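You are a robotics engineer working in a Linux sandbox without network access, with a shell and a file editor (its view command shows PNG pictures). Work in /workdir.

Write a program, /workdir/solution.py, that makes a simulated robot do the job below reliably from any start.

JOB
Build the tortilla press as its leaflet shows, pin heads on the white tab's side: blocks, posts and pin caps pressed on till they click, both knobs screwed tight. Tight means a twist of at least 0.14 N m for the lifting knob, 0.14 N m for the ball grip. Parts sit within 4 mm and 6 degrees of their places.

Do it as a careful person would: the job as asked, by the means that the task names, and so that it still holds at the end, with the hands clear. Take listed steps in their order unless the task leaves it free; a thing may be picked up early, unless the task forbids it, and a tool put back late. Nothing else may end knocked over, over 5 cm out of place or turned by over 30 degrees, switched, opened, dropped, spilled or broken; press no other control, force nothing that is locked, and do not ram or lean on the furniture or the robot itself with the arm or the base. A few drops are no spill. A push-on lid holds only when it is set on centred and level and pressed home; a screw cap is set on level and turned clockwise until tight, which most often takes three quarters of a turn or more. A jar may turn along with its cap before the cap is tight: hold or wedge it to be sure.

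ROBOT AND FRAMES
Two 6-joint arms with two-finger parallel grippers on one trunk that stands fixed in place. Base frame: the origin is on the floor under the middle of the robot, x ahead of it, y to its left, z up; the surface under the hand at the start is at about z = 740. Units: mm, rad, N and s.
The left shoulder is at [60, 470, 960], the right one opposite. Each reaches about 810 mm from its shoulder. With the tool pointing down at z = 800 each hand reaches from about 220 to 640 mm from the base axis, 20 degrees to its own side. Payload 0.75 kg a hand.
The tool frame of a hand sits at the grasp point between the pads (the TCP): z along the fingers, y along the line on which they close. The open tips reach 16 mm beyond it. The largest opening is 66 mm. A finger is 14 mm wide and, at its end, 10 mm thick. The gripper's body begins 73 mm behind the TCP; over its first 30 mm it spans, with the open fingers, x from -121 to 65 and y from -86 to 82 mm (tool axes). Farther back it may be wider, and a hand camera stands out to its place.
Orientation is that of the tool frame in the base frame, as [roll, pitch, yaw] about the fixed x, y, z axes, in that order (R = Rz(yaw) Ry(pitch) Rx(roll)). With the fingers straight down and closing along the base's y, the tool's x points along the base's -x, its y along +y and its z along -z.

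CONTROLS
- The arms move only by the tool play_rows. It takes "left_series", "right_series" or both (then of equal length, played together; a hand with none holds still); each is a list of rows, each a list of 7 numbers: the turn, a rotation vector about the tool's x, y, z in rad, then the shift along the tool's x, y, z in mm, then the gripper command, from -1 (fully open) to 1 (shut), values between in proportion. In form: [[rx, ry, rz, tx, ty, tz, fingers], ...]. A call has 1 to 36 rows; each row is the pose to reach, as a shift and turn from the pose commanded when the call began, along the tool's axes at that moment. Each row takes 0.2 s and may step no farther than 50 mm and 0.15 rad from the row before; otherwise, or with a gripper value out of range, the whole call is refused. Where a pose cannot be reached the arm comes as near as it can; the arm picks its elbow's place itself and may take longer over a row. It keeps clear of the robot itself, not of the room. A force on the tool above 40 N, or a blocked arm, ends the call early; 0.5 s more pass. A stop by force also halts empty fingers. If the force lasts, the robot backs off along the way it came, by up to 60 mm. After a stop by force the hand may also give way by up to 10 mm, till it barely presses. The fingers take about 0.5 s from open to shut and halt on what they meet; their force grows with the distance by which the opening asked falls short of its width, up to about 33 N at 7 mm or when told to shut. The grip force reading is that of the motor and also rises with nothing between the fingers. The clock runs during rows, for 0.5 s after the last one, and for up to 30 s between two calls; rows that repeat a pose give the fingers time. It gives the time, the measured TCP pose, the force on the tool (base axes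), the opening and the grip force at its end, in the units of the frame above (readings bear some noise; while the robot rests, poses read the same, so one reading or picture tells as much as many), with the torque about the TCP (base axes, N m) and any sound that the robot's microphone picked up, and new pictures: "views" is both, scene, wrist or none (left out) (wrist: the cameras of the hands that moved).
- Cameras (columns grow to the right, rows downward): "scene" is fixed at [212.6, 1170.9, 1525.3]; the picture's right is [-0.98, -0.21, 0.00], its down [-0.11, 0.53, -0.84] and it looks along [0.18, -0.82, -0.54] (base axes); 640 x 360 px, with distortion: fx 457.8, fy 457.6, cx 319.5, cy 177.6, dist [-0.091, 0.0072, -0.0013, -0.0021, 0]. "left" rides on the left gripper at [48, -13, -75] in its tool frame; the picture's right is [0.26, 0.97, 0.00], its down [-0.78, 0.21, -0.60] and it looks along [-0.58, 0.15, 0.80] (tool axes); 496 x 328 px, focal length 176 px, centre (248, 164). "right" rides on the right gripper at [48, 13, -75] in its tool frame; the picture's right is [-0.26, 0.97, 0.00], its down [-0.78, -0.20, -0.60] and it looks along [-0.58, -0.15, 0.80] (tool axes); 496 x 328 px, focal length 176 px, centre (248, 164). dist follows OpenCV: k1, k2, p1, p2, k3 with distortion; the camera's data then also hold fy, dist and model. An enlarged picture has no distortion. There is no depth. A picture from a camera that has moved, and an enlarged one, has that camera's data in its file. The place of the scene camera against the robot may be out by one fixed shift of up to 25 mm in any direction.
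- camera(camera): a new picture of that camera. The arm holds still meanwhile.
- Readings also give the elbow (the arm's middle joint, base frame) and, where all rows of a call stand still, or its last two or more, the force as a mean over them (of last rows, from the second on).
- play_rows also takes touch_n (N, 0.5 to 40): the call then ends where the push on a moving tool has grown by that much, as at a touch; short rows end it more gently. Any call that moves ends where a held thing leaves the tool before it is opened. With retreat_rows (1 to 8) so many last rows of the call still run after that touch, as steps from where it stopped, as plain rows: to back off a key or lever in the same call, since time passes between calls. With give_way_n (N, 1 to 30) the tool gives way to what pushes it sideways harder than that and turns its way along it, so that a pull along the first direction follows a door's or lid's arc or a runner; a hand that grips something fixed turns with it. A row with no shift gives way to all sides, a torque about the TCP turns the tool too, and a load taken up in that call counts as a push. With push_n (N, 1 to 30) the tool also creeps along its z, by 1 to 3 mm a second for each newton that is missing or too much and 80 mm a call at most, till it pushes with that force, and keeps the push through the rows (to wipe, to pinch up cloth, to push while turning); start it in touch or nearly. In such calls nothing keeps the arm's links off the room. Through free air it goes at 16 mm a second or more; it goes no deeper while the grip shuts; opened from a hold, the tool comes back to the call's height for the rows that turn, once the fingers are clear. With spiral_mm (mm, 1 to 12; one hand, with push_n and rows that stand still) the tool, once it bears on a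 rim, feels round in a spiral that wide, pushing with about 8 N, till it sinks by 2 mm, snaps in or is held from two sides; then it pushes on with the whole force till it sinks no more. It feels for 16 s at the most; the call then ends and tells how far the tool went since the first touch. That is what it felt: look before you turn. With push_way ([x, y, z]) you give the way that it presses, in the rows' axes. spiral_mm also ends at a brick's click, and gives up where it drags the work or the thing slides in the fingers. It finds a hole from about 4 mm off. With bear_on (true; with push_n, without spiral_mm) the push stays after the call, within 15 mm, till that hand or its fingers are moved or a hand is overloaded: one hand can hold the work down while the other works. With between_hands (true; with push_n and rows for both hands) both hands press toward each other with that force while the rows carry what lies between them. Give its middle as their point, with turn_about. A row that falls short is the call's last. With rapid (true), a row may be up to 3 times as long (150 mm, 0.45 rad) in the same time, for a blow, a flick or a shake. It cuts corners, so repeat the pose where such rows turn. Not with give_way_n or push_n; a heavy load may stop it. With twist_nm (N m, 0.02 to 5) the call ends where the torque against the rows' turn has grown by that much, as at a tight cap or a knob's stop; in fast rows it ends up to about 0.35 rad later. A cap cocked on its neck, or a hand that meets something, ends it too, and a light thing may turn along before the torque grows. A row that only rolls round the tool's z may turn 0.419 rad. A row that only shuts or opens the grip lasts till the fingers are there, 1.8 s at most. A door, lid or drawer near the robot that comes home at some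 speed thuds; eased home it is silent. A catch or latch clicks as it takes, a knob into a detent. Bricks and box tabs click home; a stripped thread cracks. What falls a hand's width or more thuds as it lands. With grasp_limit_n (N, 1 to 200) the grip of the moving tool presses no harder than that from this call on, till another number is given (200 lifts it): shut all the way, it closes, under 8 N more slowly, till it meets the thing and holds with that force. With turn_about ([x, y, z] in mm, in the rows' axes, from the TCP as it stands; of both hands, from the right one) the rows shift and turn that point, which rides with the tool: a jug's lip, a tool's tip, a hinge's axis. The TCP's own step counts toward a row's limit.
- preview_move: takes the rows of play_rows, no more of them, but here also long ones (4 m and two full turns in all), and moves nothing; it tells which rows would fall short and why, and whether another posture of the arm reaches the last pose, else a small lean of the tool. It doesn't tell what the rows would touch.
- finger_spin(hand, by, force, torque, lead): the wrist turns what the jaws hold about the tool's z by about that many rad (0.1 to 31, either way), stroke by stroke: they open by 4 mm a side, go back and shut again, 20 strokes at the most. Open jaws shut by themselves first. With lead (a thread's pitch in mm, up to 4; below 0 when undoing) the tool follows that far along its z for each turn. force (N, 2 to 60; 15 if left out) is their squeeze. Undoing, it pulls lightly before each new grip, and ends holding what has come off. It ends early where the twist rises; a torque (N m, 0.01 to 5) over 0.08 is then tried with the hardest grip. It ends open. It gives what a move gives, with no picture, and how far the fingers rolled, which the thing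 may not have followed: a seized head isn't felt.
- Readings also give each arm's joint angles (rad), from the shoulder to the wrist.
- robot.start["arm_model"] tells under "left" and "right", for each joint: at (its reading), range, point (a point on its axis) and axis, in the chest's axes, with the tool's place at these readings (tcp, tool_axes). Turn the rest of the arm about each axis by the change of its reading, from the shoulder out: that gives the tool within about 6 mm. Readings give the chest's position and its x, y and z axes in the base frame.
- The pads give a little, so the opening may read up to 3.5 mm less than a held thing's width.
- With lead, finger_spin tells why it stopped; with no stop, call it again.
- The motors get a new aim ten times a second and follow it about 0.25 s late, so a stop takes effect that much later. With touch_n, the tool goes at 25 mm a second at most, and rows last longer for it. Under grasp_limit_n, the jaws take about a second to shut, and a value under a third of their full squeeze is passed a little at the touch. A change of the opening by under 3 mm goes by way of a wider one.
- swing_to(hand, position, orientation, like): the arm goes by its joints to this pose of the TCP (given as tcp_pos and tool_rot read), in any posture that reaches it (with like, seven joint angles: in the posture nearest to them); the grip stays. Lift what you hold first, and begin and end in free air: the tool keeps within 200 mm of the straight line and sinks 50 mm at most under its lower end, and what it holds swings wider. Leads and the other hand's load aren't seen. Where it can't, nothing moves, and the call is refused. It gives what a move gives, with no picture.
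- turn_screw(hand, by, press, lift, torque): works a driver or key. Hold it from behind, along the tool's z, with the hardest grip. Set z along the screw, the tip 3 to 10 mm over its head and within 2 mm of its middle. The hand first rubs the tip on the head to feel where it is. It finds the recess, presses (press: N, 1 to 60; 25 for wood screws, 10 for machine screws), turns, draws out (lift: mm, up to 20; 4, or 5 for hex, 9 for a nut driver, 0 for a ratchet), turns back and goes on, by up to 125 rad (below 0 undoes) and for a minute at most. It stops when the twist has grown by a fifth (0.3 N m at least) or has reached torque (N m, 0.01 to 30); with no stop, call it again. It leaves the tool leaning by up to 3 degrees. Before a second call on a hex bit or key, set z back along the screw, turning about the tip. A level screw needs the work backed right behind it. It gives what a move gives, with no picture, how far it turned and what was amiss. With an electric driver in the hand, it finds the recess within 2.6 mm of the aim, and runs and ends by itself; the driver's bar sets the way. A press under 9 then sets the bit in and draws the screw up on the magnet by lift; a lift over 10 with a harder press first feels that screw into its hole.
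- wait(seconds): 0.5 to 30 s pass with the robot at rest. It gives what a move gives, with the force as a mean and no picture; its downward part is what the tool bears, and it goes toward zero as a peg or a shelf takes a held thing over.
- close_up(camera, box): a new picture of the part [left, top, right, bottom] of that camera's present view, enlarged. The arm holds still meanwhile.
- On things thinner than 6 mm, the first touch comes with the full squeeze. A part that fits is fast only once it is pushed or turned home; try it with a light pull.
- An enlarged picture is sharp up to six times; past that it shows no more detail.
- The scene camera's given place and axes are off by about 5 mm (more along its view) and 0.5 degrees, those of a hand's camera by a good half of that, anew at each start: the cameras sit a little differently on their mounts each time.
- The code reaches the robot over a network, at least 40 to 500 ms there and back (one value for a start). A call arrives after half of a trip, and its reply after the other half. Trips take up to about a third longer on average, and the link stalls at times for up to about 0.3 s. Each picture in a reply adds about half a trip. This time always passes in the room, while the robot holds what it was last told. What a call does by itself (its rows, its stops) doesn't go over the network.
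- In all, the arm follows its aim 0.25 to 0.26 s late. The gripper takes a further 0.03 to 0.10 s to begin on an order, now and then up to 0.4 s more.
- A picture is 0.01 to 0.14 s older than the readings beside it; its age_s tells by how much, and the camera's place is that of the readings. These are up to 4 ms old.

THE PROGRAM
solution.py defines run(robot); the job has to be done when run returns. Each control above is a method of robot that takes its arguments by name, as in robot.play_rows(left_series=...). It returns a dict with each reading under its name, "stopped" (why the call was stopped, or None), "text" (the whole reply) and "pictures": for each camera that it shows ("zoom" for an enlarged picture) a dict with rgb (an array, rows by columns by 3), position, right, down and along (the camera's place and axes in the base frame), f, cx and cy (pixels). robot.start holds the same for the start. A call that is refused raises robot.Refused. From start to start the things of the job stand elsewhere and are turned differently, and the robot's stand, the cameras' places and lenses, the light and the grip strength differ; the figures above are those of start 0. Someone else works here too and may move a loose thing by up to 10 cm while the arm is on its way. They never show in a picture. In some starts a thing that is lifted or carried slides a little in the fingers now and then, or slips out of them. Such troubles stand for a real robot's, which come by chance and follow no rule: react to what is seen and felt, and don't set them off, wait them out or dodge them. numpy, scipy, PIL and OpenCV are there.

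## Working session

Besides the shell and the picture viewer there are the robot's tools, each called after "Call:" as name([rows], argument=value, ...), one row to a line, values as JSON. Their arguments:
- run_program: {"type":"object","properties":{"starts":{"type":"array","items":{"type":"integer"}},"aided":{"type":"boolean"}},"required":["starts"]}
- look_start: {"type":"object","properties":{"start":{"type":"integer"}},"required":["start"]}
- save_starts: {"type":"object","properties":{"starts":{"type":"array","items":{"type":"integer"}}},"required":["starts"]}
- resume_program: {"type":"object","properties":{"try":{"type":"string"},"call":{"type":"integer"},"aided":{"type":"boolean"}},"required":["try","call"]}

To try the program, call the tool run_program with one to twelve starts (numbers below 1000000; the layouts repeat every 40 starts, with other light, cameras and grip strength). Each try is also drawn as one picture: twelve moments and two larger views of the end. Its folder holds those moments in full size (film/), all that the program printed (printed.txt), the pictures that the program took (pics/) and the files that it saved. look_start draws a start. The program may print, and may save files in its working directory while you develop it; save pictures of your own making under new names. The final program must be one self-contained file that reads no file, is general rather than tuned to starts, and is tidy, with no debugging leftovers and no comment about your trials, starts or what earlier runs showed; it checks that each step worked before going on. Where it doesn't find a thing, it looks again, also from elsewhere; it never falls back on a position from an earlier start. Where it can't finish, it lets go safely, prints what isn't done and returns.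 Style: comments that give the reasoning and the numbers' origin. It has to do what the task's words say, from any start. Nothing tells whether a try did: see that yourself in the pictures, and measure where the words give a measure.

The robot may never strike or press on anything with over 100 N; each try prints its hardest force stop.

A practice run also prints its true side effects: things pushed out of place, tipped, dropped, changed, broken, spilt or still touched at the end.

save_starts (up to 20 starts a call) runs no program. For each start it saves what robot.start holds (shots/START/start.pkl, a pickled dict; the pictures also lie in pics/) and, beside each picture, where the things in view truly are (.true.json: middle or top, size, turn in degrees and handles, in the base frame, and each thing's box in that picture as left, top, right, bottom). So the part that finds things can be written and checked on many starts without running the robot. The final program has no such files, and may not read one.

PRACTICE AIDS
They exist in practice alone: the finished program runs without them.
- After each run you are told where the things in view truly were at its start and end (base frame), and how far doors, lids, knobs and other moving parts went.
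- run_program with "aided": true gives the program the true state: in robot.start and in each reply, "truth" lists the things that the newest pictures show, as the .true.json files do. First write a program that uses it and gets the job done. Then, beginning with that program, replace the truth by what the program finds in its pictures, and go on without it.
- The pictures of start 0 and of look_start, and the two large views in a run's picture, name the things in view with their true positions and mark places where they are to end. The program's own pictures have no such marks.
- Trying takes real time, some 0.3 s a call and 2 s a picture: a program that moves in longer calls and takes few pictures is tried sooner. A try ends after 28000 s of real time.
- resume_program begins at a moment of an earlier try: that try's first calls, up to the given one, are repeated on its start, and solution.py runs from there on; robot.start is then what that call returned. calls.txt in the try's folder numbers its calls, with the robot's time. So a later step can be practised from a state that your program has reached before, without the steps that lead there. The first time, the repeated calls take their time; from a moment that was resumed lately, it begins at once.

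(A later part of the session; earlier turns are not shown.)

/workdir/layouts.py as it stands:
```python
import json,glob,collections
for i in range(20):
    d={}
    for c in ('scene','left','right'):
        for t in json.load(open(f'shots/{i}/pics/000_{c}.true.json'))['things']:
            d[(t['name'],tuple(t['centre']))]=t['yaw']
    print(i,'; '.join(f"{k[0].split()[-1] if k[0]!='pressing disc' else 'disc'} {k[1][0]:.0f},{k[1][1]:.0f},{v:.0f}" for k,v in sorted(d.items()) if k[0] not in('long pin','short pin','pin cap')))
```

```bash
cd /workdir; cat src/k_job.py; cat dev/harness.py dev/mock.py dev/load.py; ls dev; cat tr.sh
```

```text
# ----------------------------------------------------------------------------------------------
# The job, in the leaflet's order
# ----------------------------------------------------------------------------------------------
class Job:
    def __init__(self, robot):
        self.world = World(robot)
        self.hands, self.link = Hands(self.world), self.world.link
        self.planner = self.hands.planner
        self.base, self.uprights, self.capped, self.cappings = None, [], [], {}

    def steps(self):
        steps = [(f"press a {kind} on", self.upright, kind, seat) for kind, seat in UPRIGHT_SEATS]
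        steps += [("lay the disc in", self.disc), ("lay the plate on", self.plate),
                  ("push the long pin in", self.pin, "long pin"),
                  ("screw the lifting knob on", self.knob, "knob", "plate", PLATE_STUD),
                  ("lay the lever between the posts", self.lever), ("push the short pin in", self.pin, "short pin")]
        steps += [(f"cap the {kind}", self.cap, kind) for kind in PIN_LENGTH]
        return steps + [("screw the ball grip on", self.knob, "ball", "lever", LEVER_STUD),
                        ("set plate and lever straight", self.straighten)]

    def loose(self, kind):
        parts = [part for part in self.world.all(kind) if part.root is not self.base]
        return min(parts, key=lambda part: np.linalg.norm(part.middle - self.base.middle))

    def fitted(self, kind):
        return next((part for part in self.world.all(kind) if part.root is self.base), None)

    def bring(self, kind, host, seat, short=0.0, inward=-Z):
        """Fetches a loose part for a seat, in a grip that can take it to so many mm short of it."""
        part, back = self.loose(kind), shift(*(-short * inward))
        arm, seat = self.hands.fetch(part, host, self.planner.puts(part, host.pose @ seat @ back))
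        return arm, seat @ inv(back)

    def rest(self, part, seat, shifts, degrees):
        """A part lies in its seat, within the play that it has there."""
        rates = part.place.rates
        errors = np.r_[shifts, np.array(degrees) * DEG]
        self.world.belief.observe(rates, own_difference(part.place.value, seat), errors)

    # Steps 2 to 4
    def upright(self, kind, seat):
        hands, base, before = self.hands, self.base, self.link.clicked
        arm, seat = self.bring(kind, base, seat)
        fitting = Fitting(arm, base, seat, DOWEL)
        hands.line_up(fitting)
        hands.enter(fitting, 6)
        for short in (0, -2, -4, -6, -9):
            if self.link.clicked <= before:
                arm.glide(fitting.tool(short), 20)
        if self.link.clicked <= before:
            raise Trouble(f"the {kind} doesn't click home")
        hands.let_go(arm, base)
        # From now on it is a piece of the base, and helps to find that.
        self.world.things.remove(fitting.part)
        fitting.part.place.value, base.shape = seat, base.shape.joined(fitting.part.shape, seat)
        self.uprights.append(fitting.part)
        hands.rise(arm)

    def disc(self):
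        hands, base = self.hands, self.base
        arm, seat = self.bring("disc", base, DISC_SEAT)
        fitting = Fitting(arm, base, seat, 3)
        hands.line_up(fitting)
        arm.close_in(fitting.tool(7), fitting.way, 0.9, fitting.nose, tries=4)
        arm.glide(fitting.tool(-1), 20)
        # The recess is only 1.3 mm wider than the disc: rubbed round in it, the disc drops in.
        path = []
        for fitting.aside in [*ring(2.2, 8)[:, :2], np.zeros(2), np.zeros(2)]:
            path.append(arm.solve(fitting.tool(-1.5)))
        arm.follow(path)
        hands.leave(fitting)
        if np.linalg.norm(fitting.miss()[:2]) > 2.5:
            raise Trouble("the disc is not in its recess")
        self.rest(fitting.part, seat, (1, 1, 0.2), (0.1, 0.1, 1.5))

    def plate(self):
        hands, base = self.hands, self.base
        arm, seat = self.bring("plate", base, PLATE_SEAT)
        # The plate's back edge is only 4 mm from the blocks, so it comes down farther from them.
        fitting = Fitting(arm, base, seat, 24, (-AXLE_X, 0, 0))
        fitting.aside = np.array([-14.0, 0])
        hands.line_up(fitting, 45)
        fitting.aside = np.array([-1.5, 0])
        hands.enter(fitting, 10, (3, 1))
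        hands.true_up(fitting)
        hands.leave(fitting)
        self.rest(fitting.part, seat, (3, 3, 0.2), (0.1, 0.1, 3))

    def lever(self):
        hands, base = self.hands, self.base
        arm, seat = self.bring("lever", base, LEVER_SEAT)
        fitting = Fitting(arm, base, seat, 25, (LEVER_HOLE, 0, 0))
        hands.line_up(fitting)
        hands.enter(fitting, 10, (3, 1))
        hands.true_up(fitting)
        hands.leave(fitting)
        self.rest(fitting.part, seat, (3, 3, 0.2), (0.2, 0.1, 3))

    def slide_true(self, kind, seat, nose):
        """Takes hold of the plate or the lever where it lies, and slides it to its place."""
        part = self.fitted(kind)
        take = cheapest(self.planner.takes(part))
        if take.arm is None:
            raise Trouble(f"no hand can take hold of the {kind}")
        self.hands.grasp(part, take)
        fitting = Fitting(take.arm, self.base, seat, 0, nose)
        self.hands.true_up(fitting)
        self.hands.leave(fitting)
        self.rest(part, seat, (3, 3, 0.2), (0.2, 0.1, 3))

    # Steps 5 and 8
    def pin(self, kind):
        if not self.fitted(kind):
            self.thread(kind)
        self.push_home(self.fitted(kind))

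    def thread(self, kind):
        """Leads a pin through its three holes. Once its tip is in the last, a held pin binds, so it
        is let go 18 mm short of home."""
        hands, base, length = self.hands, self.base, PIN_LENGTH[kind]
        arm, seat = self.bring(kind, base, PIN_SEATS[kind], 16, Z)
        fitting = Fitting(arm, base, seat, length, (0, 0, length), Z)
        hands.line_up(fitting)
        hands.enter(fitting, 8, (2, 2))
        aside, wiggles = fitting.aside, list(ring(1.8, 7, 0, 14 * np.pi / 3)[:, :2])
        while fitting.short() > 21:
            before = fitting.short()
            arm.glide(fitting.tool(max(before - 11, 18)), 20)
            hands.see_work(arm, base, touched=True)
            fitting.aside = aside * fitting.short() / length
            if fitting.short() > max(before - 5, 21):
                if not wiggles:
                    arm.glide(fitting.tool(length + 8), 30)
                    raise Trouble(f"the {kind} sticks")
                fitting.aside = fitting.aside + wiggles.pop()
                arm.glide(fitting.tool(fitting.short() + 4), 20)
        short = fitting.short()
        hands.let_go(arm, base, 6)
        fitting.part.place.reset(PIN_SEATS[kind] @ shift(0, 0.8, -short), spread_of([0.5, 0.3, 2], [0.4, 0.5, 0.1]))
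        hands.rise(arm)

    def push_home(self, pin):
        hands, base, seat = self.hands, self.base, PIN_SEATS[pin.kind]
        for _ in range(4):
            short = -(inv(seat) @ pin.place.value)[2, 3]
            prod = self.planner.prod(pin, base.pose @ seat, self.world.arms)
            prod.pose = prod.pose @ shift(z=-short)
            arm, past = prod.arm, hands.reach(prod, base, Y)
            arm.glide(past(short + 1.5), 20)
            arm.glide(past(short - 12))
            pin.place.reset(seat @ shift(0, 0.8, -1), spread_of([0.5, 0.3, 4], [0.4, 0.5, 0.1]))
            arm.opening = 50.0
            hands.rise(arm, 60)
            hands.see_work(arm, base, touched=True)
            if self.world.see(arm, pin) and (inv(seat) @ pin.place.value)[2, 3] > -2.5:
                return
        raise Trouble(f"the {pin.kind} doesn't go home")

    # Steps 6 and 10
    def knob(self, kind, host_kind, stud):
        hands, host = self.hands, self.fitted(host_kind)
        arm, seat = self.bring(kind, host, shift(*stud))
        # It slips over the stud's tip and meets the thread 4 mm above its seat.
        fitting = Fitting(arm, host, seat, 11)
        hands.line_up(fitting)
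        hands.enter(fitting, 6)
        arm.glide(fitting.tool(max(fitting.short() - 1.5, 2.5)), 20)
        hands.screw(arm)
        arm.set_fingers(arm.gap + 9)
        hands.rise(arm)
        fitting.part.holder = host
        fitting.part.place.reset(seat @ shift(z=1), spread_of(0.3, 0.2))
        host.loosen([2, 2, 0], [0, 0, 2])
        hands.see_work(arm, host, touched=True)

    # Step 9
    def slide_press(self):
        hands, base, plate = self.hands, self.base, self.fitted("plate")
        for kind in PIN_LENGTH:
            if kind not in self.cappings:
                self.cappings[kind] = Capping(self.world, base, self.fitted(kind))
        plan = self.planner.slide(base, plate, [self.cappings[kind] for kind in PIN_LENGTH if kind not in self.capped])
        if plan:
            take, goal = plan
            arm, place = take.arm, plate.place.value
            hands.grasp(plate, take)
            carrying = inv(arm.pose) @ base.pose
            arm.follow(arm.line(moved(goal @ inv(carrying), -Z), 30))
            base.place.value = frame(rot(yaw_of(arm.pose @ carrying) * Z), np.r_[(arm.pose @ carrying)[:2, 3], base.pose[2, 3]])
            base.loosen([4, 4, 0], [0, 0, 3])
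            fitting = Fitting(arm, base, PLATE_SEAT, 0, (60, 0, 0))
            hands.look_at(fitting)
            hands.leave(fitting)
            self.rest(plate, PLATE_SEAT, (3, 3, 0.2), (0.1, 0.1, 3))

    def cap(self, kind):
        hands, base, pin = self.hands, self.base, self.fitted(kind)
        if kind not in self.cappings or self.cappings[kind].costs(base.pose[None]).min() > 3:
            self.slide_press()
        before = self.link.clicked
        arm, seat = hands.fetch(self.loose("cap"), base, self.cappings[kind].puts(base.pose))
        # The pin lies 0.8 mm under the holes' middle, and the cap goes 9 mm onto it.
        fitting = Fitting(arm, base, moved(seat, -0.8 * Z), 9)
        hands.line_up(fitting)
        home = base.pose @ PIN_SEATS[kind]
        prod = self.planner.prod(pin, home, [self.world.other(arm)], [(hand(22), fitting.tool(0))])
        backer, past = prod.arm, hands.reach(prod, base, Y, alone=False)
        backer.glide(past(0.5), 20)
        hands.enter(fitting, 5, (1.6, 1.6))
        # Both hands lean on the pin harder and harder. Till it clicks, the cap stands 4 mm farther
        # out; the hands share that, so that neither cap nor head bears on the wood.
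        ahead = -1.0
        for force in (4, 7, 10, 13, 16, 19, 22, 25, 28):
            if self.link.clicked > before:
                break
            self.link.play({arm: arm.leaning(fitting.tool(1), force * fitting.way),
                            backer: backer.leaning(past(ahead), -force * fitting.way, yielding=True)})
            ahead += np.clip(2.5 - fitting.short(), 0, 2)
        self.link.play({arm: arm.leaning(arm.pose, 0 * X, yielding=True), backer: backer.leaning(backer.pose, 0 * X, yielding=True)})
        backer.glide(past(-14))
        hands.rise(backer)
        if self.link.clicked <= before:
            arm.glide(fitting.tool(17))
            raise Trouble(f"the cap doesn't click onto the {kind}")
        hands.let_go(arm, base, 6)
        fitting.part.place.reset(fitting.seat, spread_of(0.7, 0.5))
        self.capped.append(kind)
        hands.rise(arm)

    def straighten(self):
        for kind, seat, nose in (("plate", PLATE_SEAT, (60, 0, 0)), ("lever", LEVER_SEAT, (-100, 0, 0))):
            part = self.fitted(kind)
            if abs(apply(part.place.value, nose)[1]) > 2:
                self.slide_true(kind, seat, nose)
"""Development harness: loads src/ as module prog, traces it, and keeps checkpoints."""
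import sys,os,types,time,pickle,glob,functools,traceback
sys.path[:0]=['/workdir/dev','/workdir']
import numpy as np, cv2, load
cv2.setNumThreads(1)
np.set_printoptions(precision=2,suppress=True,linewidth=220)
P=types.ModuleType('prog'); sys.modules['prog']=P; load.load(P.__dict__)
S=types.SimpleNamespace(n=0,clock=0,log=None,truth={},now=[],world=None,depth=0,fits=[],t0=time.time())
def log(*a):
    if S.log is None: S.log=open('trace.txt','w',buffering=1)
    print(f'{S.n:4d} {S.clock:6.1f} '+' '*S.depth+' '.join(str(x) for x in a),file=S.log)
class Proxy:
    def __init__(s,robot): s.r=robot; s.start=robot.start; s.Refused=robot.Refused; s.take(robot.start)
    def take(s,r):
        S.clock=r.get('clock',S.clock)
        if r.get('truth'):
            S.now=r['truth']
            held=[a.held.kind for a in S.world.arms if a.held] if S.world else []
            for t in r['truth']:
                key=t['name'],tuple(t['centre']); old=S.truth.get(key)
                if S.world and t['name'] in NAMES and NAMES[t['name']] not in held and (old is None and any(k[0]==key[0] for k in S.truth) or old and old['tilt']!=t['tilt']):
                    log('   truth',NAMES[t['name']],t['centre'],t['yaw'],t['tilt'],t['foot_top_z'])
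                S.truth[key]=t
    def __getattr__(s,name):
        f=getattr(s.r,name)
        def call(**k):
            S.n+=1; r=f(**k); s.take(r)
            extra=[l for l in r['text'].split('\n') if l and not l.startswith(('left_','right_','clock','chest','truth','left joints allow','right joints allow'))] if 'clock' in r else []
            if extra or name not in('play_rows','close_up'): log('  >',name,{a:b for a,b in k.items() if 'series' not in a},' | '.join(extra)[:400])
            return r
        return call
def overlay(pic,shape,poses,blockers):
    im=pic.rgb.copy()
    for pose,col in zip(poses,[(255,0,255),(0,255,0)]):
        o=P.Outline(pic,shape,pose,blockers,spacing=4 if col[0]==0 else 9,most=1500)
        for (u,v) in o.pixels: cv2.circle(im,(int(u*16),int(v*16)),10,col,-1,cv2.LINE_AA,4)
    return im
def kind_of(shape): return next((k for k,v in P.SHAPES.items() if v is shape),None) or next((t.kind for t in S.world.things if t.shape is shape),'fingers')
def trace_fits():
    shoot=P.Arm.shoot
    def shoot2(self,*a,**k):
        p=shoot(self,*a,**k); p.n=S.n; p.tint=self.tint; p.side=self.side; return p
    P.Arm.shoot=shoot2
    fit=P.World.fit; init=P.Fit.__init__
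    def init2(self,pictures,shape,guess,spread,blockers=(),**k):
        init(self,pictures,shape,guess,spread,blockers,**k); S.last=(self,pictures,shape,guess,spread,blockers)
    P.Fit.__init__=init2
    def report(found):
        f,pics,shape,guess,spread,bl=S.last; kind=kind_of(shape); d=P.own_difference(guess,f.pose)
        log(f'fit {kind} {"ok" if found else "FAIL"} sup {f.support:.2f} sur {f.surprise:.1f} n {f.count} d {d[:3].round(1)} {(d[3:]/P.DEG).round(1)} sd {np.sqrt(np.diag(f.spread))[:3]} {(np.sqrt(np.diag(f.spread))[3:]/P.DEG).round(1)}')
        os.makedirs('ov',exist_ok=True)
        for p in pics: cv2.imwrite(f'ov/{p.n:04d}_{kind.replace(" ","")}.jpg',overlay(p,shape,[guess,f.pose],bl)[...,::-1])
        S.fits.append(dict(kind=kind,pics=[(p.n,p.tint,p.side) for p in pics],guess=guess,pose=f.pose,spread=spread,found=found,support=f.support,gap=[a.gap for a in S.world.arms if a.side==pics[0].side][0],bl=[(kind_of(s),T) for s,T in bl[:1]]+[(kind_of(s),T) for s,T in bl[1:] if kind_of(s)!='fingers']))
    for name in ('fit','find_fingers'):
        def wrap(f):
            def g(self,*a,**k):
                S.last=None; r=f(self,*a,**k)
                if S.last: report(r)
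                return r
            return g
        setattr(P.World,name,wrap(getattr(P.World,name)))
def short(x):
    if isinstance(x,P.Arm): return x.side
    if isinstance(x,P.Thing): return f'{x.kind}{x.place.slot.start//6}'
    if isinstance(x,np.ndarray) and x.shape==(4,4): return f'{x[:3,3].round(1)}z{x[:3,2].round(2)}'
    if isinstance(x,(float,np.floating)): return f'{x:.2f}'
    if isinstance(x,(list,tuple)): return '('+' '.join(short(v) for v in x[:4])+')'
    if isinstance(x,(int,str,bool,np.bool_,np.ndarray)) or x is None: return str(x)
    return type(x).__name__
def trace(cls,*names):
    for name in names:
        if not hasattr(cls,name): continue
        def wrap(f,name):
            def g(self,*a,**k):
                log(name,short(self) if isinstance(self,P.Arm) else '',*map(short,a),*[f'{x}={short(y)}' for x,y in k.items()]); S.depth+=1
                try: r=f(self,*a,**k)
                except Exception as e: log('!!',repr(e)[:200]); raise
                finally: S.depth-=1
                if r is not None and r is not True: log(' =',short(r))
                return r
            return g
        setattr(cls,name,wrap(getattr(cls,name),name))
def trace_close_in():
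    f=P.Arm.close_in; m=P.Arm.miss
    def miss(self,*a):
        r=m(self,*a); S.misses.append(r); return r
    def g(self,goal,*a,**k):
        S.misses=[]; r=f(self,goal,*a,**k)
        log('close_in',self.side,short(goal),r,' '.join(f'{np.linalg.norm(np.cross(x[:3],a[0])):.1f}/{x[:3]@a[0]:.1f}/{np.linalg.norm(x[3:])/P.DEG:.1f}' for x in S.misses),S.misses[-1][:3].round(1) if S.misses else '','trim',(self.trims[self.ways,range(6)]*1000).round(0),'F',self.force); return r
    S.misses=[]; P.Arm.miss=miss; P.Arm.close_in=g
NAMES={'press base':'base','hinge block':'block','lever post':'post','pressing disc':'disc','top plate':'plate','press lever':'lever','long pin':'long pin','short pin':'short pin','pin cap':'cap','lifting knob':'knob','ball grip':'ball','pin rest':'rest'}
def true_pose(t):
    kind=NAMES[t['name']]; s=P.SHAPES[kind]; R=P.rot(t['yaw']*P.DEG*P.Z); c=np.array(t['centre'],float)
    if t['tilt']>45: R=R@P.rot(np.pi/2*P.X)
    lo=np.min([p.low for p in s.pieces],0); hi=np.max([p.high for p in s.pieces],0)
    T=P.frame(R,c-R@((lo+hi)/2))
    if t['tilt']<3 and t['foot_top_z'][0]<742: T[2,3]=742 if kind=='base' else 740
    return kind,T
def cheat(w,start):
    """things from the saved truth of this start"""
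    import json
    d={}
    for c in ('scene','left','right'):
        for t in json.load(open(f'/workdir/shots/{start}/pics/000_{c}.true.json'))['things']: d[t['name'],tuple(t['centre'])]=t
    d.update(S.truth)
    for t in d.values():
        if t['name'] in NAMES and (t['centre'][1]<500 or t['name'] in('top plate','pressing disc')):
            kind,T=true_pose(t); w.add(kind,T,P.carried(P.spread_of([2,2,.4],[.2,.2,2] if t['tilt']<45 else [.5,.5,2]),P.frame(T[:3,:3])))
    rest=w.all('rest')[0]
    for t in w.all('cap')+w.all('long pin')+w.all('short pin'):
        v=P.inv(rest.pose)@t.pose; x=v[0,3]
        pose={'cap':P.shift(17 if x<34 else 51,-7.5,17),'long pin':P.shift(-51,-33,18),'short pin':P.shift(-17,-33,18)}[t.kind]@P.ACROSS
        t.holder=rest; t.place.reset(pose,P.spread_of([.7,.7,1.5],[1.5,1,.1]))
def start_no(): return int(os.getcwd().rsplit('start',1)[1].split('_')[0])
def finish():
    pickle.dump(S.fits,open('fits.pkl','wb')); pickle.dump(getattr(S,'moves',[]),open('moves.pkl','wb')); print('calls',S.n,'clock',S.clock,'real',round(time.time()-S.t0),'cpu',round(time.process_time()))
def checkpoint(obj,name=''):
    w=S.world; r=w.link.robot; rep=w.link.reply; w.link.robot=None; w.link.reply=None
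    pickle.dump(obj,open(f'ck_{S.n}.pkl','wb')); w.link.robot=r; w.link.reply=rep; log('== checkpoint',S.n,name)
def restore(robot,run,n):
    obj=pickle.load(open(f'/workdir/runs/{run}/ck_{n}.pkl','rb')); w=S.world=getattr(obj,'world',obj)
    w.link.robot=Proxy(robot); w.link.reply=robot.start; S.n=n; return obj
def snap(arm,name,points=None,margin=30):
    p=arm.shoot(points,margin); os.makedirs('ov',exist_ok=True); cv2.imwrite(f'ov/{S.n:04d}_{name}.jpg',p.rgb[...,::-1]); return p
def truth(*kinds):
    return [(NAMES[t['name']],t['centre'],t['yaw'],t['tilt'],t['foot_top_z'],{k:v for k,v in t.items() if k not in('name','centre','yaw','tilt','foot_top_z','size','box')}) for t in S.now if NAMES.get(t['name']) in kinds]
def state(arm):
    c=arm.angles(arm.command); f=arm.angles(arm.felt_command); r=arm.link.reply
    return f"F {arm.force.round(1)} inst {r[arm.side+'_wrist_force']} T {r[arm.side+'_torque']} cmd-q-sag {((c-arm.q-P.Posture(arm,arm.q).sag())*1000).round(0)} felt-cmd {((f-c)*1000).round(0)} gap {arm.gap}"
def off(f):
    return f'miss {f.miss().round(1)} turn {(P.own_difference(f.host.pose@f.seat,f.part.pose)[3:]/P.DEG).round(1)}'
def trace_all():
    trace_fits(); trace_close_in(); trace(P.World,'travel'); trace(P.Hands,'grasp','let_go','set_down','enter','line_up','true_up','reach','screw'); trace(P.Job,'thread','push_home','slide_press','slide_true')
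    S.moves=[]; play=P.Arm.play
    def play2(self,poses,**k):
        q0=self.q; c=self.angles(np.array([self.command]+self.rows(poses))); r=play(self,poses,**k)
        S.moves.append(dict(n=S.n,side=self.side,q0=q0,q=self.q,cmd=c,load=self.load and self.load.kind,ok=r,opt=k,F=self.force,strain=self.strain,by=sys._getframe(1).f_code.co_name)); return r
    P.Arm.play=play2
    g=P.Arm.glide
    def glide(self,goal,*a,**k):
        r=g(self,goal,*a,**k); f=getattr(S,'fitting',None)
        log('glide',self.side,short(goal),r,'left',P.difference(self.pose,goal)[:3].round(1),'F',self.force,off(f) if f and f.arm is self and f.part is self.held else ''); return r
    P.Arm.glide=glide
    i=P.Fitting.__init__
    def init(self,*a,**k): i(self,*a,**k); S.fitting=self
    P.Fitting.__init__=init
    lp=P.Link.play
    def lplay(self,moves,**k):
        r=lp(self,moves,**k); by=[x.name for x in traceback.extract_stack()]; f=getattr(S,'fitting',None)
        if len(moves)>1: log('both',[(a.side,a.force,a.pose[:3,3].round(1)) for a in moves],off(f))
        elif 'screw' in by or 'roll' in by:
            a=next(iter(moves)); log('roll q6',round(a.q[5],3),'cmd',round(a.angles(a.command)[5],3),'twist',round(a.twist,2),'gap',a.gap,'z',a.pose[2,3].round(1),'F',a.force)
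        return r
    P.Link.play=lplay
    lv=P.Hands.leave
    def leave(self,f,*a,**k): lv(self,f,*a,**k); log('left',f.part.kind,off(f),truth(f.part.kind,'base'))
    P.Hands.leave=leave
    sf=P.Arm.set_fingers
    def set_fingers(self,o,*a,**k): sf(self,o,*a,**k); log('fingers',self.side,round(o,1),'gap',self.gap)
    P.Arm.set_fingers=set_fingers
    pl=P.Planner.plan
    def plan(self,part,*a,**k):
        t=time.process_time(); r=pl(self,part,*a,**k); lean=lambda h:round(np.arccos(-(h.pose@h.grip.pose)[2,2])/P.DEG)
        log('plan',short(part),r[0].arm.side,'width',r[0].grip.width,'slant'*(r[0].grip is not r[0].grip.square),f'{r[0].cost:.1f}/{lean(r[0])} > {r[1].cost:.1f}/{lean(r[1])}',short(r[1].pose),r[2],f'cpu {time.process_time()-t:.1f}'); return r
    P.Planner.plan=plan
"""A kinematic stand-in for the robot, with perfect sight: finds slips of the pen and planning failures."""
import sys; sys.path.insert(0,'/workdir/dev')
from harness import *
from prog import *
from scipy.spatial.transform import Rotation
class Mock:
    Refused=Exception
    def __init__(s,n): s.start=pickle.load(open(f'/workdir/shots/{n}/start.pkl','rb')); s.r={k:v for k,v in s.start.items() if k!='pictures'}; s.cmd={}; s.done=set(); s.turned=0; s.width=0
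    def play_rows(s,**k):
        r=dict(s.r,text='',stopped=None); f=getattr(S,'fitting',None)
        for a in S.world.arms:
            rows=k.get(a.side+'_series')
            if not rows: continue
            assert len(rows)<=36; R=np.array([[0]*6+[0]]+rows)
            T=[nudged(a.command,np.r_[x[3:6],x[:3]]) for x in R]
            for A,B in zip(T,T[1:]):
                d=own_difference(A,B); assert np.linalg.norm(d[:3])<=50 and (np.linalg.norm(d[3:])<=.15 or np.abs(d[:5]).max()<1e-4 and abs(d[5])<.419),d
            c=a.angles(T[-1]); q=c-a.sag(c); q=c-a.sag(q)-(2*a.ways-1)*Posture(a,q).friction(); t=Posture(a,q).tool
            if not np.isfinite(a.effort(t)) and (a.angles(t)[2]<.25 or abs(a.angles(t)[5])>3.1): log('OUT OF REACH',a.side,t[:3,3],q)
            r[a.side+'_tcp_pos']=t[:3,3]; r[a.side+'_tool_rot']=Rotation.from_matrix(t[:3,:3]).as_euler('xyz')
            names=[x.name for x in traceback.extract_stack()]
            if 'grasp' in names and 'set_fingers' in names: s.width=S.take.grip.width-.5
            r[a.side+'_finger_gap']=a.opening if a.opening else (s.width if a.held or 'grasp' in names or 'screw' in names else 0)
            r[a.side+'_torque']=[0,0,0]
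            if 'screw' in names:
                if 'twist_nm' in k: s.turned+=abs(R[-1][2])
                if s.turned>19: r[a.side+'_torque']=[0,0,.3]
            else: s.turned=0
        if f and f.part not in s.done and f.arm.held is f.part and (f.part.kind in('block','post') and f.short()<2 or sum('series' in x for x in k)==2): s.done.add(f.part); r['text']='heard: snap'
        r['clock']=s.r['clock']+.2*len(next(v for x,v in k.items() if 'series' in x))+.6; s.r=r; return r
if __name__=='__main__':
    trace_all(); World.see=lambda *a,**k:True; World.find_fingers=lambda *a:True
    g=Hands.grasp
    def grasp(self,part,take): S.take=take; return g(self,part,take)
    Hands.grasp=grasp
    os.makedirs('/tmp/mock',exist_ok=True)
    for n in map(int,sys.argv[1:]):
        S.truth={}; S.world=None; S.n=0; S.log=open(f'/tmp/mock/{n}.txt','w',buffering=1); S.fitting=None; t=time.time()
        J=Job(Proxy(Mock(n))); w=S.world=J.world; cheat(w,n); J.base=w.all('base')[0]
        try:
            for name,f,*a in J.steps(): log('#### step',name); f(*a)
            print(n,'ok',S.n,round(S.clock),'cpu',round(time.time()-t))
        except Exception: print(n,name); traceback.print_exc(limit=-4)
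"""Loads the source sections into one namespace, as the built program has them."""
import glob,os
def source(upto='z'):
    return '\n\n'.join(open(f).read() for f in sorted(glob.glob('/workdir/src/*.py')) if os.path.basename(f)[0]<=upto)
def load(ns,upto='z'):
    for f in sorted(glob.glob('/workdir/src/*.py')):
        if os.path.basename(f)[0]<=upto: exec(compile(open(f).read(),f,'exec'),ns)
__pycache__
an1.py
an10.py
an11.py
an12.py
an13.py
an14.py
an2.py
an20.py
an21.py
an22.py
an23.py
an3.py
an4.py
an5.py
an6.py
an7.py
an8.py
an9.py
dry.py
dry2.py
dry3.py
dry4.py
ex.py
exp026.py
harness.py
load.py
mock.py
refit.py
shp.py
shp2.py
shp3.py
shp4.py
shp5.py
t1.py
t2.py
t3.py
t4.py
vz.py
#!/bin/bash
# compact trace: tr.sh run first last  (F=1: all fits)
awk -v a=${2:-0} -v b=${3:-99999} '$1>=a && $1<=b' runs/$1/trace.txt | { if [ -z "$F" ]; then grep -Ev "fit .* ok sup .* sur [0-2]\.|  = |pick |line_up|let_go|fetch |leave "; else cat; fi; } | sed -E 's/^ *([0-9]+) +[0-9.]+ /\1 /; s/ sd \[.*//; s/ trim \[[^]]*\]//; s/\]z\[[^]]*\]/]/g; s/ True//; s/ +/ /g; s/\[ /[/g; s/ \]/]/g; s/\. / /g; s/\.\]/]/g; s/\.0([],])/\1/g; s/, \{\}//g; s/, /,/g' | cut -c1-${W:-200}
```

```bash
cd /workdir; sed -i 's/lean=lambda h:round(np.arccos(-(h.pose@h.grip.pose)\[2,2\])\/P.DEG)/lean=lambda h:round(np.arccos(min(1,-(h.pose@h.grip.pose)[2,2]))\/P.DEG)/' dev/harness.py; grep -n "lean=lambda" dev/harness.py; python3 layouts.py | head -50; du -sh runs; df -h /workdir | tail -1
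```

```text
163:        t=time.process_time(); r=pl(self,part,*a,**k); lean=lambda h:round(np.arccos(min(1,-(h.pose@h.grip.pose)[2,2]))/P.DEG)
0 grip 429,-183,23; block 449,-32,87; block 651,-144,-23; post 306,-100,25; post 401,-62,-91; knob 358,-156,95; rest 529,-99,-90; base 390,134,-94; lever 555,131,-101; disc 525,363,-85; plate 347,360,88
1 grip 532,-211,-7; block 383,-176,-19; block 669,-144,-136; post 320,-92,16; post 411,-67,36; knob 387,-126,28; rest 525,-110,-90; base 401,105,-91; lever 541,111,-104; disc 520,375,-91; plate 347,388,-86; leaflet 776,173,-87
2 grip 436,-188,-103; block 283,18,103; block 404,-83,118; post 371,-185,-57; post 523,32,-58; knob 343,-65,166; rest 525,-110,-90; base 405,98,-91; lever 636,-66,90; disc 548,320,11; plate 356,393,-83
3 grip 380,-95,43; block 363,-193,71; block 419,-209,-41; post 295,-44,59; post 642,-175,6; knob 300,-112,-52; rest 537,-112,-82; base 406,100,-91; lever 547,164,-87; disc 599,410,-109; plate 360,367,-80
4 grip 361,-193,118; block 300,-56,-57; block 371,-109,-17; post 601,-198,90; post 619,-29,-113; knob 292,2,50; rest 492,-102,-96; base 428,129,93; lever 573,167,-89; disc 561,402,178; plate 363,374,-80
5 grip 372,-186,115; block 295,-54,-64; block 307,-125,-58; post 283,46,-73; post 608,9,29; knob 356,-51,37; rest 561,-129,-77; base 395,115,-90; lever 570,146,63; disc 547,371,-89; plate 366,378,-82
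6 grip 320,-209,-160; block 322,-62,84; block 409,-208,-168; post 564,73,-85; post 636,-173,65; knob 394,-107,31; rest 494,-111,-92; base 378,107,-90; lever 520,104,-89; disc 553,392,-89; plate 349,334,-84; leaflet 751,120,-88
7 grip 492,-212,75; block 289,-20,-88; block 348,-51,-12; post 396,-166,73; post 616,-126,54; knob 361,-113,84; rest 525,-110,-90; base 418,113,-92; lever 556,181,-90; disc 673,372,87; plate 410,391,-89
8 grip 649,-183,100; block 319,-148,45; block 427,-186,-180; post 434,-97,-90; post 482,51,-104; knob 380,-80,34; rest 551,-99,-84; base 357,122,90; lever 571,105,-96; disc 536,365,7; plate 355,385,-84; leaflet 781,82,-90
9 grip 393,-217,128; block 317,56,-76; block 326,-92,54; post 483,-215,-62; post 605,-45,-131; knob 391,-121,177; rest 502,-100,-99; base 427,119,-89; lever 596,101,-114; disc 551,355,-105; plate 344,384,-95
10 grip 370,-89,-63; block 370,-164,57; block 464,-66,-106; post 446,-138,160; post 456,-186,150; knob 336,-226,-90; rest 584,-131,-85; base 451,108,-92; lever 606,109,-105; disc 594,344,154; plate 405,352,-98
11 grip 383,-74,35; block 446,-66,0; block 548,62,45; post 480,-118,5; post 615,-204,49; knob 555,-206,120; rest 582,-95,-86; base 354,96,-94; lever 493,113,-95; disc 586,365,-91; plate 360,346,-76
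12 grip 662,-153,102; block 337,-212,-145; block 570,-84,95; post 273,-190,-82; post 343,-129,-99; knob 556,-236,-11; rest 440,-165,-83; base 352,48,-92; lever 494,92,-74; disc 499,290,-90; plate 328,335,-88; leaflet 719,113,-88
13 grip 537,-161,92; block 411,-91,113; block 550,106,84; post 312,-109,165; post 514,157,-171; knob 335,-166,28; rest 525,-60,-90; base 379,157,-101; lever 616,63,-94; disc 587,465,99; plate 365,422,-86
14 grip 589,-65,-16; block 413,-104,-174; block 498,157,-147; post 376,-4,-84; post 499,278,94; knob 290,-77,-76; rest 495,7,-88; base 353,224,-85; lever 560,212,-93; disc 549,440,-90; plate 374,466,-95; leaflet 754,178,-89
15 grip 579,-60,14; block 348,-42,-148; block 351,-87,-169; post 584,139,-145; post 585,79,166; knob 272,-64,154; rest 475,-60,-90; base 352,147,-85; lever 476,150,-91; disc 505,401,-81; plate 314,388,-81; leaflet 722,187,-89
16 grip 355,-73,141; block 303,4,49; block 428,21,16; post 286,303,-86; post 422,-64,-90; knob 291,-100,-74; rest 545,-18,-72; base 395,215,-90; lever 567,206,-69; disc 555,430,-83; plate 369,482,-96; leaflet 767,180,-89
17 grip 321,-204,152; block 338,-70,26; block 508,19,114; post 377,-151,171; post 406,-83,33; knob 542,-216,82; rest 527,-104,-105; base 372,122,-91; lever 577,121,-86; disc 590,350,-10; plate 359,391,-80; leaflet 765,26,-90
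18 grip 644,-74,-27; block 355,109,80; block 417,73,-34; post 428,-38,109; post 645,151,105; knob 347,-2,-109; rest 575,40,-90; base 421,276,-90; lever 582,285,-81; disc 655,534,179; plate 426,520,74
19 grip 319,-134,24; block 298,-57,97; block 625,-128,-59; post 419,-116,-157; post 565,-216,-88; knob 305,69,75; rest 525,-110,-90; base 435,104,-95; lever 582,130,-90; disc 568,406,2; plate 383,374,-93
770M	runs
/dev/vda        252G  2.3G   79G   3% /
```

Call:
run_program(starts=[1,3,5,6], aided=true)

```text
start 1: the program ran to its end; ended at 147 s after 82 calls; force stops 0; side effects: p hinge a is still touched; p post b is still touched; picture: runs/028_start1/film.png
truly, at the start (base frame, mm): press base middle [401.0, 105.0, 756.0], turned -91.0 degrees; pressing disc middle [520.0, 375.0, 751.0], turned -91.0 degrees; top plate middle [347.0, 388.0, 759.0], turned -86.0 degrees; press lever middle [541.0, 111.0, 756.0], turned -104.0 degrees; long pin middle [529.0, -60.0, 758.0], turned 90.0 degrees; short pin middle [518.0, -94.0, 758.0], turned 90.0 degrees; hinge block middle [669.0, -144.0, 753.0], turned -136.0 degrees; hinge block middle [383.0, -176.0, 753.0], turned -19.0 degrees; lever post middle [411.0, -67.0, 773.0], turned 36.0 degrees; lever post middle [320.0, -92.0, 773.0], turned 16.0 degrees; pin cap middle [525.0, -127.0, 757.0], turned 90.0 degrees; pin cap middle [525.0, -161.0, 757.0], turned 90.0 degrees; lifting knob middle [387.0, -126.0, 750.0], turned 28.0 degrees; ball grip middle [532.0, -211.0, 759.0], turned -7.0 degrees; pin rest middle [525.0, -110.0, 748.0], turned -90.0 degrees; tortilla press leaflet middle [776.0, 173.0, 873.0], turned -87.0 degrees
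truly, at the end (base frame, mm): press base middle [401.0, 105.0, 756.0], turned -91.0 degrees; pressing disc middle [520.0, 375.0, 751.0], turned -91.0 degrees; top plate middle [347.0, 388.0, 759.0], turned -86.0 degrees; press lever middle [541.0, 111.0, 756.0], turned -104.0 degrees; long pin middle [529.0, -60.0, 758.0], turned 90.0 degrees; short pin middle [518.0, -94.0, 758.0], turned 90.0 degrees; hinge block middle [311.0, -148.0, 780.0], turned 0.0 degrees; hinge block middle [433.0, 196.0, 775.0], turned 89.0 degrees; lever post middle [411.0, -67.0, 773.0], turned 36.0 degrees; pin cap middle [525.0, -127.0, 757.0], turned 90.0 degrees; pin cap middle [525.0, -161.0, 757.0], turned 90.0 degrees; lifting knob middle [387.0, -126.0, 750.0], turned 28.0 degrees; ball grip middle [532.0, -211.0, 759.0], turned -7.0 degrees; pin rest middle [525.0, -110.0, 748.0], turned -90.0 degrees
Traceback (most recent call last):
  File "/workdir/src/h_skills.py", line 103, in fetch
    self.pick(part, take)
    ~~~~~~~~~^^^^^^^^^^^^
  File "/workdir/src/h_skills.py", line 80, in pick
    self.see_load(take.arm)
    ~~~~~~~~~~~~~^^^^^^^^^^
  File "/workdir/src/h_skills.py", line 89, in see_load
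    raise Trouble(f"the {part.kind} can't be seen in the fingers")
prog.Trouble: the block can't be seen in the fingers
calls 82 clock 146.4 real 199 cpu 16

start 3: the program ran to its end; ended at 342 s after 195 calls; force stops 0; side effects: p plate is still touched; picture: runs/028_start3/film.png
truly, at the start (base frame, mm): press base middle [406.0, 100.0, 756.0], turned -91.0 degrees; pressing disc middle [599.0, 410.0, 751.0], turned -109.0 degrees; top plate middle [360.0, 367.0, 759.0], turned -80.0 degrees; press lever middle [547.0, 164.0, 756.0], turned -87.0 degrees; long pin middle [534.0, -61.0, 758.0], turned 98.0 degrees; short pin middle [528.0, -97.0, 758.0], turned 98.0 degrees; hinge block middle [363.0, -193.0, 753.0], turned 71.0 degrees; hinge block middle [419.0, -209.0, 753.0], turned -41.0 degrees; lever post middle [642.0, -175.0, 773.0], turned 6.0 degrees; lever post middle [295.0, -44.0, 773.0], turned 59.0 degrees; pin cap middle [539.0, -129.0, 757.0], turned 98.0 degrees; pin cap middle [544.0, -162.0, 757.0], turned 98.0 degrees; lifting knob middle [300.0, -112.0, 750.0], turned -52.0 degrees; ball grip middle [380.0, -95.0, 759.0], turned 43.0 degrees; pin rest middle [537.0, -112.0, 748.0], turned -82.0 degrees
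truly, at the end (base frame, mm): press base middle [406.0, 100.0, 756.0], turned -91.0 degrees; pressing disc middle [390.0, 100.0, 770.0], turned -91.0 degrees; top plate middle [406.0, 126.0, 866.0], turned -92.0 degrees; press lever middle [547.0, 164.0, 756.0], turned -87.0 degrees; long pin middle [534.0, -61.0, 758.0], turned 98.0 degrees; short pin middle [528.0, -97.0, 758.0], turned 98.0 degrees; hinge block middle [438.0, 191.0, 775.0], turned -91.0 degrees; hinge block middle [378.0, 193.0, 775.0], turned -91.0 degrees; lever post middle [385.0, 9.0, 795.0], turned 88.0 degrees; lever post middle [423.0, 8.0, 795.0], turned 89.0 degrees; pin cap middle [539.0, -129.0, 757.0], turned 98.0 degrees; pin cap middle [544.0, -162.0, 757.0], turned 98.0 degrees; lifting knob middle [300.0, -112.0, 750.0], turned -52.0 degrees; ball grip middle [380.0, -95.0, 759.0], turned 43.0 degrees; pin rest middle [537.0, -112.0, 748.0], turned -82.0 degrees; tortilla press leaflet middle [758.0, 87.0, 873.0], turned -96.0 degrees
Traceback (most recent call last):
  File "/workdir/src/h_skills.py", line 142, in line_up
    self.look_at(fitting)
    ~~~~~~~~~~~~^^^^^^^^^
  File "/workdir/src/h_skills.py", line 136, in look_at
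    self.see_work(fitting.arm, fitting.host, touched)
    ~~~~~~~~~~~~~^^^^^^^^^^^^^^^^^^^^^^^^^^^^^^^^^^^^
  File "/workdir/src/h_skills.py", line 133, in see_work
    raise Trouble(f"the {host.kind} is not where it was", lost=host.root)
prog.Trouble: the base is not where it was
calls 195 clock 340.4 real 486 cpu 32

start 5: the program ran to its end; ended at 236 s after 145 calls; force stops 0; side effects: p plate is still touched; picture: runs/028_start5/film.png
truly, at the start (base frame, mm): press base middle [395.0, 115.0, 756.0], turned -90.0 degrees; pressing disc middle [547.0, 371.0, 751.0], turned -89.0 degrees; top plate middle [366.0, 378.0, 759.0], turned -82.0 degrees; press lever middle [570.0, 146.0, 756.0], turned 63.0 degrees; long pin middle [553.0, -79.0, 758.0], turned 103.0 degrees; short pin middle [551.0, -115.0, 758.0], turned 103.0 degrees; hinge block middle [295.0, -54.0, 753.0], turned -64.0 degrees; hinge block middle [307.0, -125.0, 753.0], turned -58.0 degrees; lever post middle [608.0, 9.0, 773.0], turned 29.0 degrees; lever post middle [283.0, 46.0, 773.0], turned -73.0 degrees; pin cap middle [565.0, -146.0, 757.0], turned 103.0 degrees; pin cap middle [573.0, -179.0, 757.0], turned 103.0 degrees; lifting knob middle [356.0, -51.0, 750.0], turned 37.0 degrees; ball grip middle [372.0, -186.0, 759.0], turned 115.0 degrees; pin rest middle [561.0, -129.0, 748.0], turned -77.0 degrees
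truly, at the end (base frame, mm): press base middle [395.0, 115.0, 756.0], turned -90.0 degrees; pressing disc middle [379.0, 115.0, 770.0], turned -90.0 degrees; top plate middle [392.0, 146.0, 865.0], turned -91.0 degrees; press lever middle [570.0, 146.0, 756.0], turned 63.0 degrees; long pin middle [553.0, -79.0, 758.0], turned 103.0 degrees; short pin middle [551.0, -115.0, 758.0], turned 103.0 degrees; lever post middle [376.0, 23.0, 795.0], turned 89.0 degrees; lever post middle [414.0, 23.0, 795.0], turned 90.0 degrees; pin cap middle [565.0, -146.0, 757.0], turned 103.0 degrees; pin cap middle [573.0, -179.0, 757.0], turned 103.0 degrees; lifting knob middle [356.0, -51.0, 750.0], turned 37.0 degrees; ball grip middle [372.0, -186.0, 759.0], turned 115.0 degrees; pin rest middle [561.0, -129.0, 748.0], turned -77.0 degrees; tortilla press leaflet middle [766.0, 116.0, 873.0], turned -86.0 degrees
Traceback (most recent call last):
  File "/workdir/src/h_skills.py", line 142, in line_up
    self.look_at(fitting)
    ~~~~~~~~~~~~^^^^^^^^^
  File "/workdir/src/h_skills.py", line 136, in look_at
    self.see_work(fitting.arm, fitting.host, touched)
    ~~~~~~~~~~~~~^^^^^^^^^^^^^^^^^^^^^^^^^^^^^^^^^^^^
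  File "/workdir/src/h_skills.py", line 133, in see_work
    raise Trouble(f"the {host.kind} is not where it was", lost=host.root)
prog.Trouble: the base is not where it was
calls 145 clock 233.8 real 350 cpu 28

start 6: the program ran to its end; ended at 183 s after 115 calls; force stops 0; side effects: none; picture: runs/028_start6/film.png
truly, at the start (base frame, mm): press base middle [378.0, 107.0, 756.0], turned -90.0 degrees; pressing disc middle [553.0, 392.0, 751.0], turned -89.0 degrees; top plate middle [349.0, 334.0, 759.0], turned -84.0 degrees; press lever middle [520.0, 104.0, 756.0], turned -89.0 degrees; long pin middle [499.0, -61.0, 758.0], turned 88.0 degrees; short pin middle [487.0, -95.0, 758.0], turned 88.0 degrees; hinge block middle [322.0, -62.0, 753.0], turned 84.0 degrees; hinge block middle [409.0, -208.0, 753.0], turned -168.0 degrees; lever post middle [564.0, 73.0, 773.0], turned -85.0 degrees; lever post middle [636.0, -173.0, 773.0], turned 65.0 degrees; pin cap middle [493.0, -128.0, 757.0], turned 88.0 degrees; pin cap middle [492.0, -162.0, 757.0], turned 88.0 degrees; lifting knob middle [394.0, -107.0, 750.0], turned 31.0 degrees; ball grip middle [320.0, -209.0, 759.0], turned -160.0 degrees; pin rest middle [494.0, -111.0, 748.0], turned -92.0 degrees; tortilla press leaflet middle [751.0, 120.0, 873.0], turned -88.0 degrees
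truly, at the end (base frame, mm): press base middle [378.0, 107.0, 756.0], turned -90.0 degrees; pressing disc middle [553.0, 392.0, 751.0], turned -89.0 degrees; top plate middle [349.0, 334.0, 759.0], turned -84.0 degrees; press lever middle [520.0, 104.0, 756.0], turned -89.0 degrees; long pin middle [499.0, -61.0, 758.0], turned 88.0 degrees; short pin middle [487.0, -95.0, 758.0], turned 88.0 degrees; hinge block middle [408.0, 199.0, 775.0], turned -90.0 degrees; hinge block middle [348.0, 199.0, 775.0], turned 90.0 degrees; lever post middle [397.0, 15.0, 795.0], turned -90.0 degrees; lever post middle [611.0, -221.0, 760.0], turned -127.0 degrees; pin cap middle [493.0, -128.0, 757.0], turned 88.0 degrees; pin cap middle [492.0, -162.0, 757.0], turned 88.0 degrees; lifting knob middle [394.0, -107.0, 750.0], turned 31.0 degrees; ball grip middle [320.0, -209.0, 759.0], turned -160.0 degrees; pin rest middle [494.0, -111.0, 748.0], turned -92.0 degrees; sieve disc middle [350.0, 585.0, 751.0], turned 90.0 degrees
Traceback (most recent call last):
  File "/workdir/src/e_arm.py", line 200, in play
    if not self.link.play({self: now}, **options):
           ~~~~~~~~~~~~~~^^^^^^^^^^^^^^^^^^^^^^^^
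  File "/workdir/dev/harness.py", line 149, in lplay
    r=lp(self,moves,**k); by=[x.name for x in traceback.extract_stack()]; f=getattr(S,'fitting',None)
  File "/workdir/src/e_arm.py", line 316, in play
    raise Trouble(f"the {part.kind} slipped out of the fingers", lost=part)
prog.Trouble: the post slipped out of the fingers
calls 115 clock 182.6 real 263 cpu 20
```

```bash
cd /workdir; ./tr.sh 028_start1 0 90 | tail -60; ls runs/028_start1/ov | tail -12
```

```text
25 truth block [310,-151,753] 180.0 0 [740,766]
25 fingers right 27.5 gap 27.7
26 glide right [309.5 -152.5 814.7] left [-0.8 -0.1 0.2] F [0.8 0.2 -5] 
27 fit block ok sup 0.70 sur 3.4 n 155 d [0.5 -1 -0.3] [-3.6 0.3 -0.3]
27 plan block15 left width 40 0.8/30 > 0.3/34 [432 195.9 762.1] cpu 0.3
27 grasp block15 Hold
27 travel right [330 -440 1010]
28 travel left [309.3 -146.1 821.4]
31 close_in left [307.7 -146.2 792.6] 1.9/-3.3/0.4 [1.9 -0.3 3.3] F [-2.5 5.5 2.6]
33 close_in left [307.5 -146.2 792.6] 0.4/-0.6/0.2 [-0.3 0.2 0.6] F [2.8 -3.7 2.9]
34 truth post [319,-88,773] 16.0 7 [740,807]
34 glide left [307.5 -146.2 765.6] left [1.3 -1.7 2.2] F [-2 5.6 3.8] 
35 truth block [310,-152,753] 180.0 0 [740,766]
35 truth post [319,-87,773] 16.0 8 [740,807]
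35 fingers left 0 gap 39.5
36 glide left [306.3 -144.9 792.9] left [0.5 -1.2 3.2] F [6.5 -13.1 -6.1] 
37 travel left [440.2 196.4 827.8]
41 close_in left [438 197 802.9] 2.0/-1.2/0.3 [-0.2 -2 1.1] F [0.8 -0.3 2.2]
43 enter Fitting 6
44 close_in left [438.2 197 798] 0.7/0.2/0.3 [0.6 -0.3 -0.2] F [-1.4 0.5 1.7]
45 glide left [438.2 197 789] left [1.2 -0.2 -1.1] F [-3.1 0.5 3.4] miss [0.3 1.3 5.6] turn [0.3 -0.2 -0.2]
48 glide left [437.4 197.1 784.4] left [-0.1 0.1 -1.7] F [2.1 0 4.7] miss [0.1 0.6 1.7] turn [0.1 -0.1 -0.1]
49 > play_rows {} heard: snap
49 glide left [437.4 197.1 782.4] left [-0.3 0.4 -2.6] F [-0.9 0.3 7.4] miss [-0.2 0.4 0.6] turn [0 -0 -0.1]
50 truth block [433,196,775] 89.0 0 [762,788]
50 fingers left 47.5 gap 47.4
51 glide left [437.5 197.7 832.4] left [1.4 -2 1.3] F [1 0.1 -5.7] 
51 clicked 1
52 #### step press a block on
52 plan block14 right width 16 0.6/34 > 0.3/34 [310.2 -150.8 740] False cpu 0.5
52 grasp block14 Hold
52 travel left [330 440 1010]
53 travel right [665 -147.9 820.2]
56 close_in right [663.7 -149 792.1] 2.3/1.6/0.4 [-1.3 1.9 -1.6] F [-11.4 -5.2 3.7]
58 close_in right [663.1 -149.5 792.2] 0.5/1.1/0.3 [-0.5 -0.1 -1.1] F [-10.3 -4.3 3.3]
59 glide right [663.1 -149.5 765.2] left [-1.6 -1.4 -4.4] F [-2.5 -1 3.6] 
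60 truth block [669,-143,753] -135.0 1 [740,767]
60 fingers right 0 gap 15.2
61 glide right [664.7 -147.4 798.6] left [-2.2 -1.2 -3.2] F [13.3 6.6 -5.5] 
62 set_down right [310.2 -150.8 740]
62 travel right [313.1 -150.6 793.3]
65 close_in right [312.9 -150.7 776.3] 1.4/-1.3/0.3 [-1 -1 1.3] F [-6.3 -5.9 2.5]
66 glide right [312.9 -150.7 767.3] left [-2 -2.1 -2.1] F [2.2 0.6 4.6] 
67 truth block [314,-149,753] 0.0 0 [740,766]
67 fingers right 27.2 gap 27.3
68 glide right [314.3 -148.7 823.5] left [0.9 -1 0.5] F [1.5 2 -5.8] 
69 plan block14 left width 40 0.7/33 > 0.3/34 [371.2 198.5 761.9] cpu 0.1
69 grasp block14 Hold
69 travel right [330 -440 1010]
70 travel left [311.8 -143.4 821]
73 close_in left [311 -143.3 792.4] 2.1/2.5/0.2 [-0.5 2.1 -2.5] F [0.1 -0.2 3.2]
75 close_in left [310.9 -143.4 792.5] 0.1/-0.2/0.1 [0 -0.1 0.2] F [0.7 -1 2.5]
76 glide left [310.9 -143.4 765.5] left [1.5 -1.5 2.4] F [-1.4 3.9 3.6] 
77 truth block [313,-149,753] 0.0 0 [740,766]
77 truth post [315,-92,774] 15.0 5 [740,809]
77 fingers left 0 gap 39.7
78 truth post [313,-91,802] 15.0 5 [767,836]
78 glide left [309.6 -141.8 792.8] left [1.4 -1 2.9] F [5.7 -11.1 -6.3] 
79 fit block FAIL sup 0.03 sur 1.2 n 166 d [0 -0.7 0.9] [-1.5 -0.3 -0.1]
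80 fit block FAIL sup 0.05 sur 7.0 n 151 d [-0.6 -20.2 19.9] [0.4 0.3 0.1]
0052_end.jpg
0055_block.jpg
0057_block.jpg
0062_block.jpg
0064_block.jpg
0069_block.jpg
0072_block.jpg
0074_block.jpg
0079_block.jpg
0080_block.jpg
0081_fail.jpg
0082_fail.jpg
```

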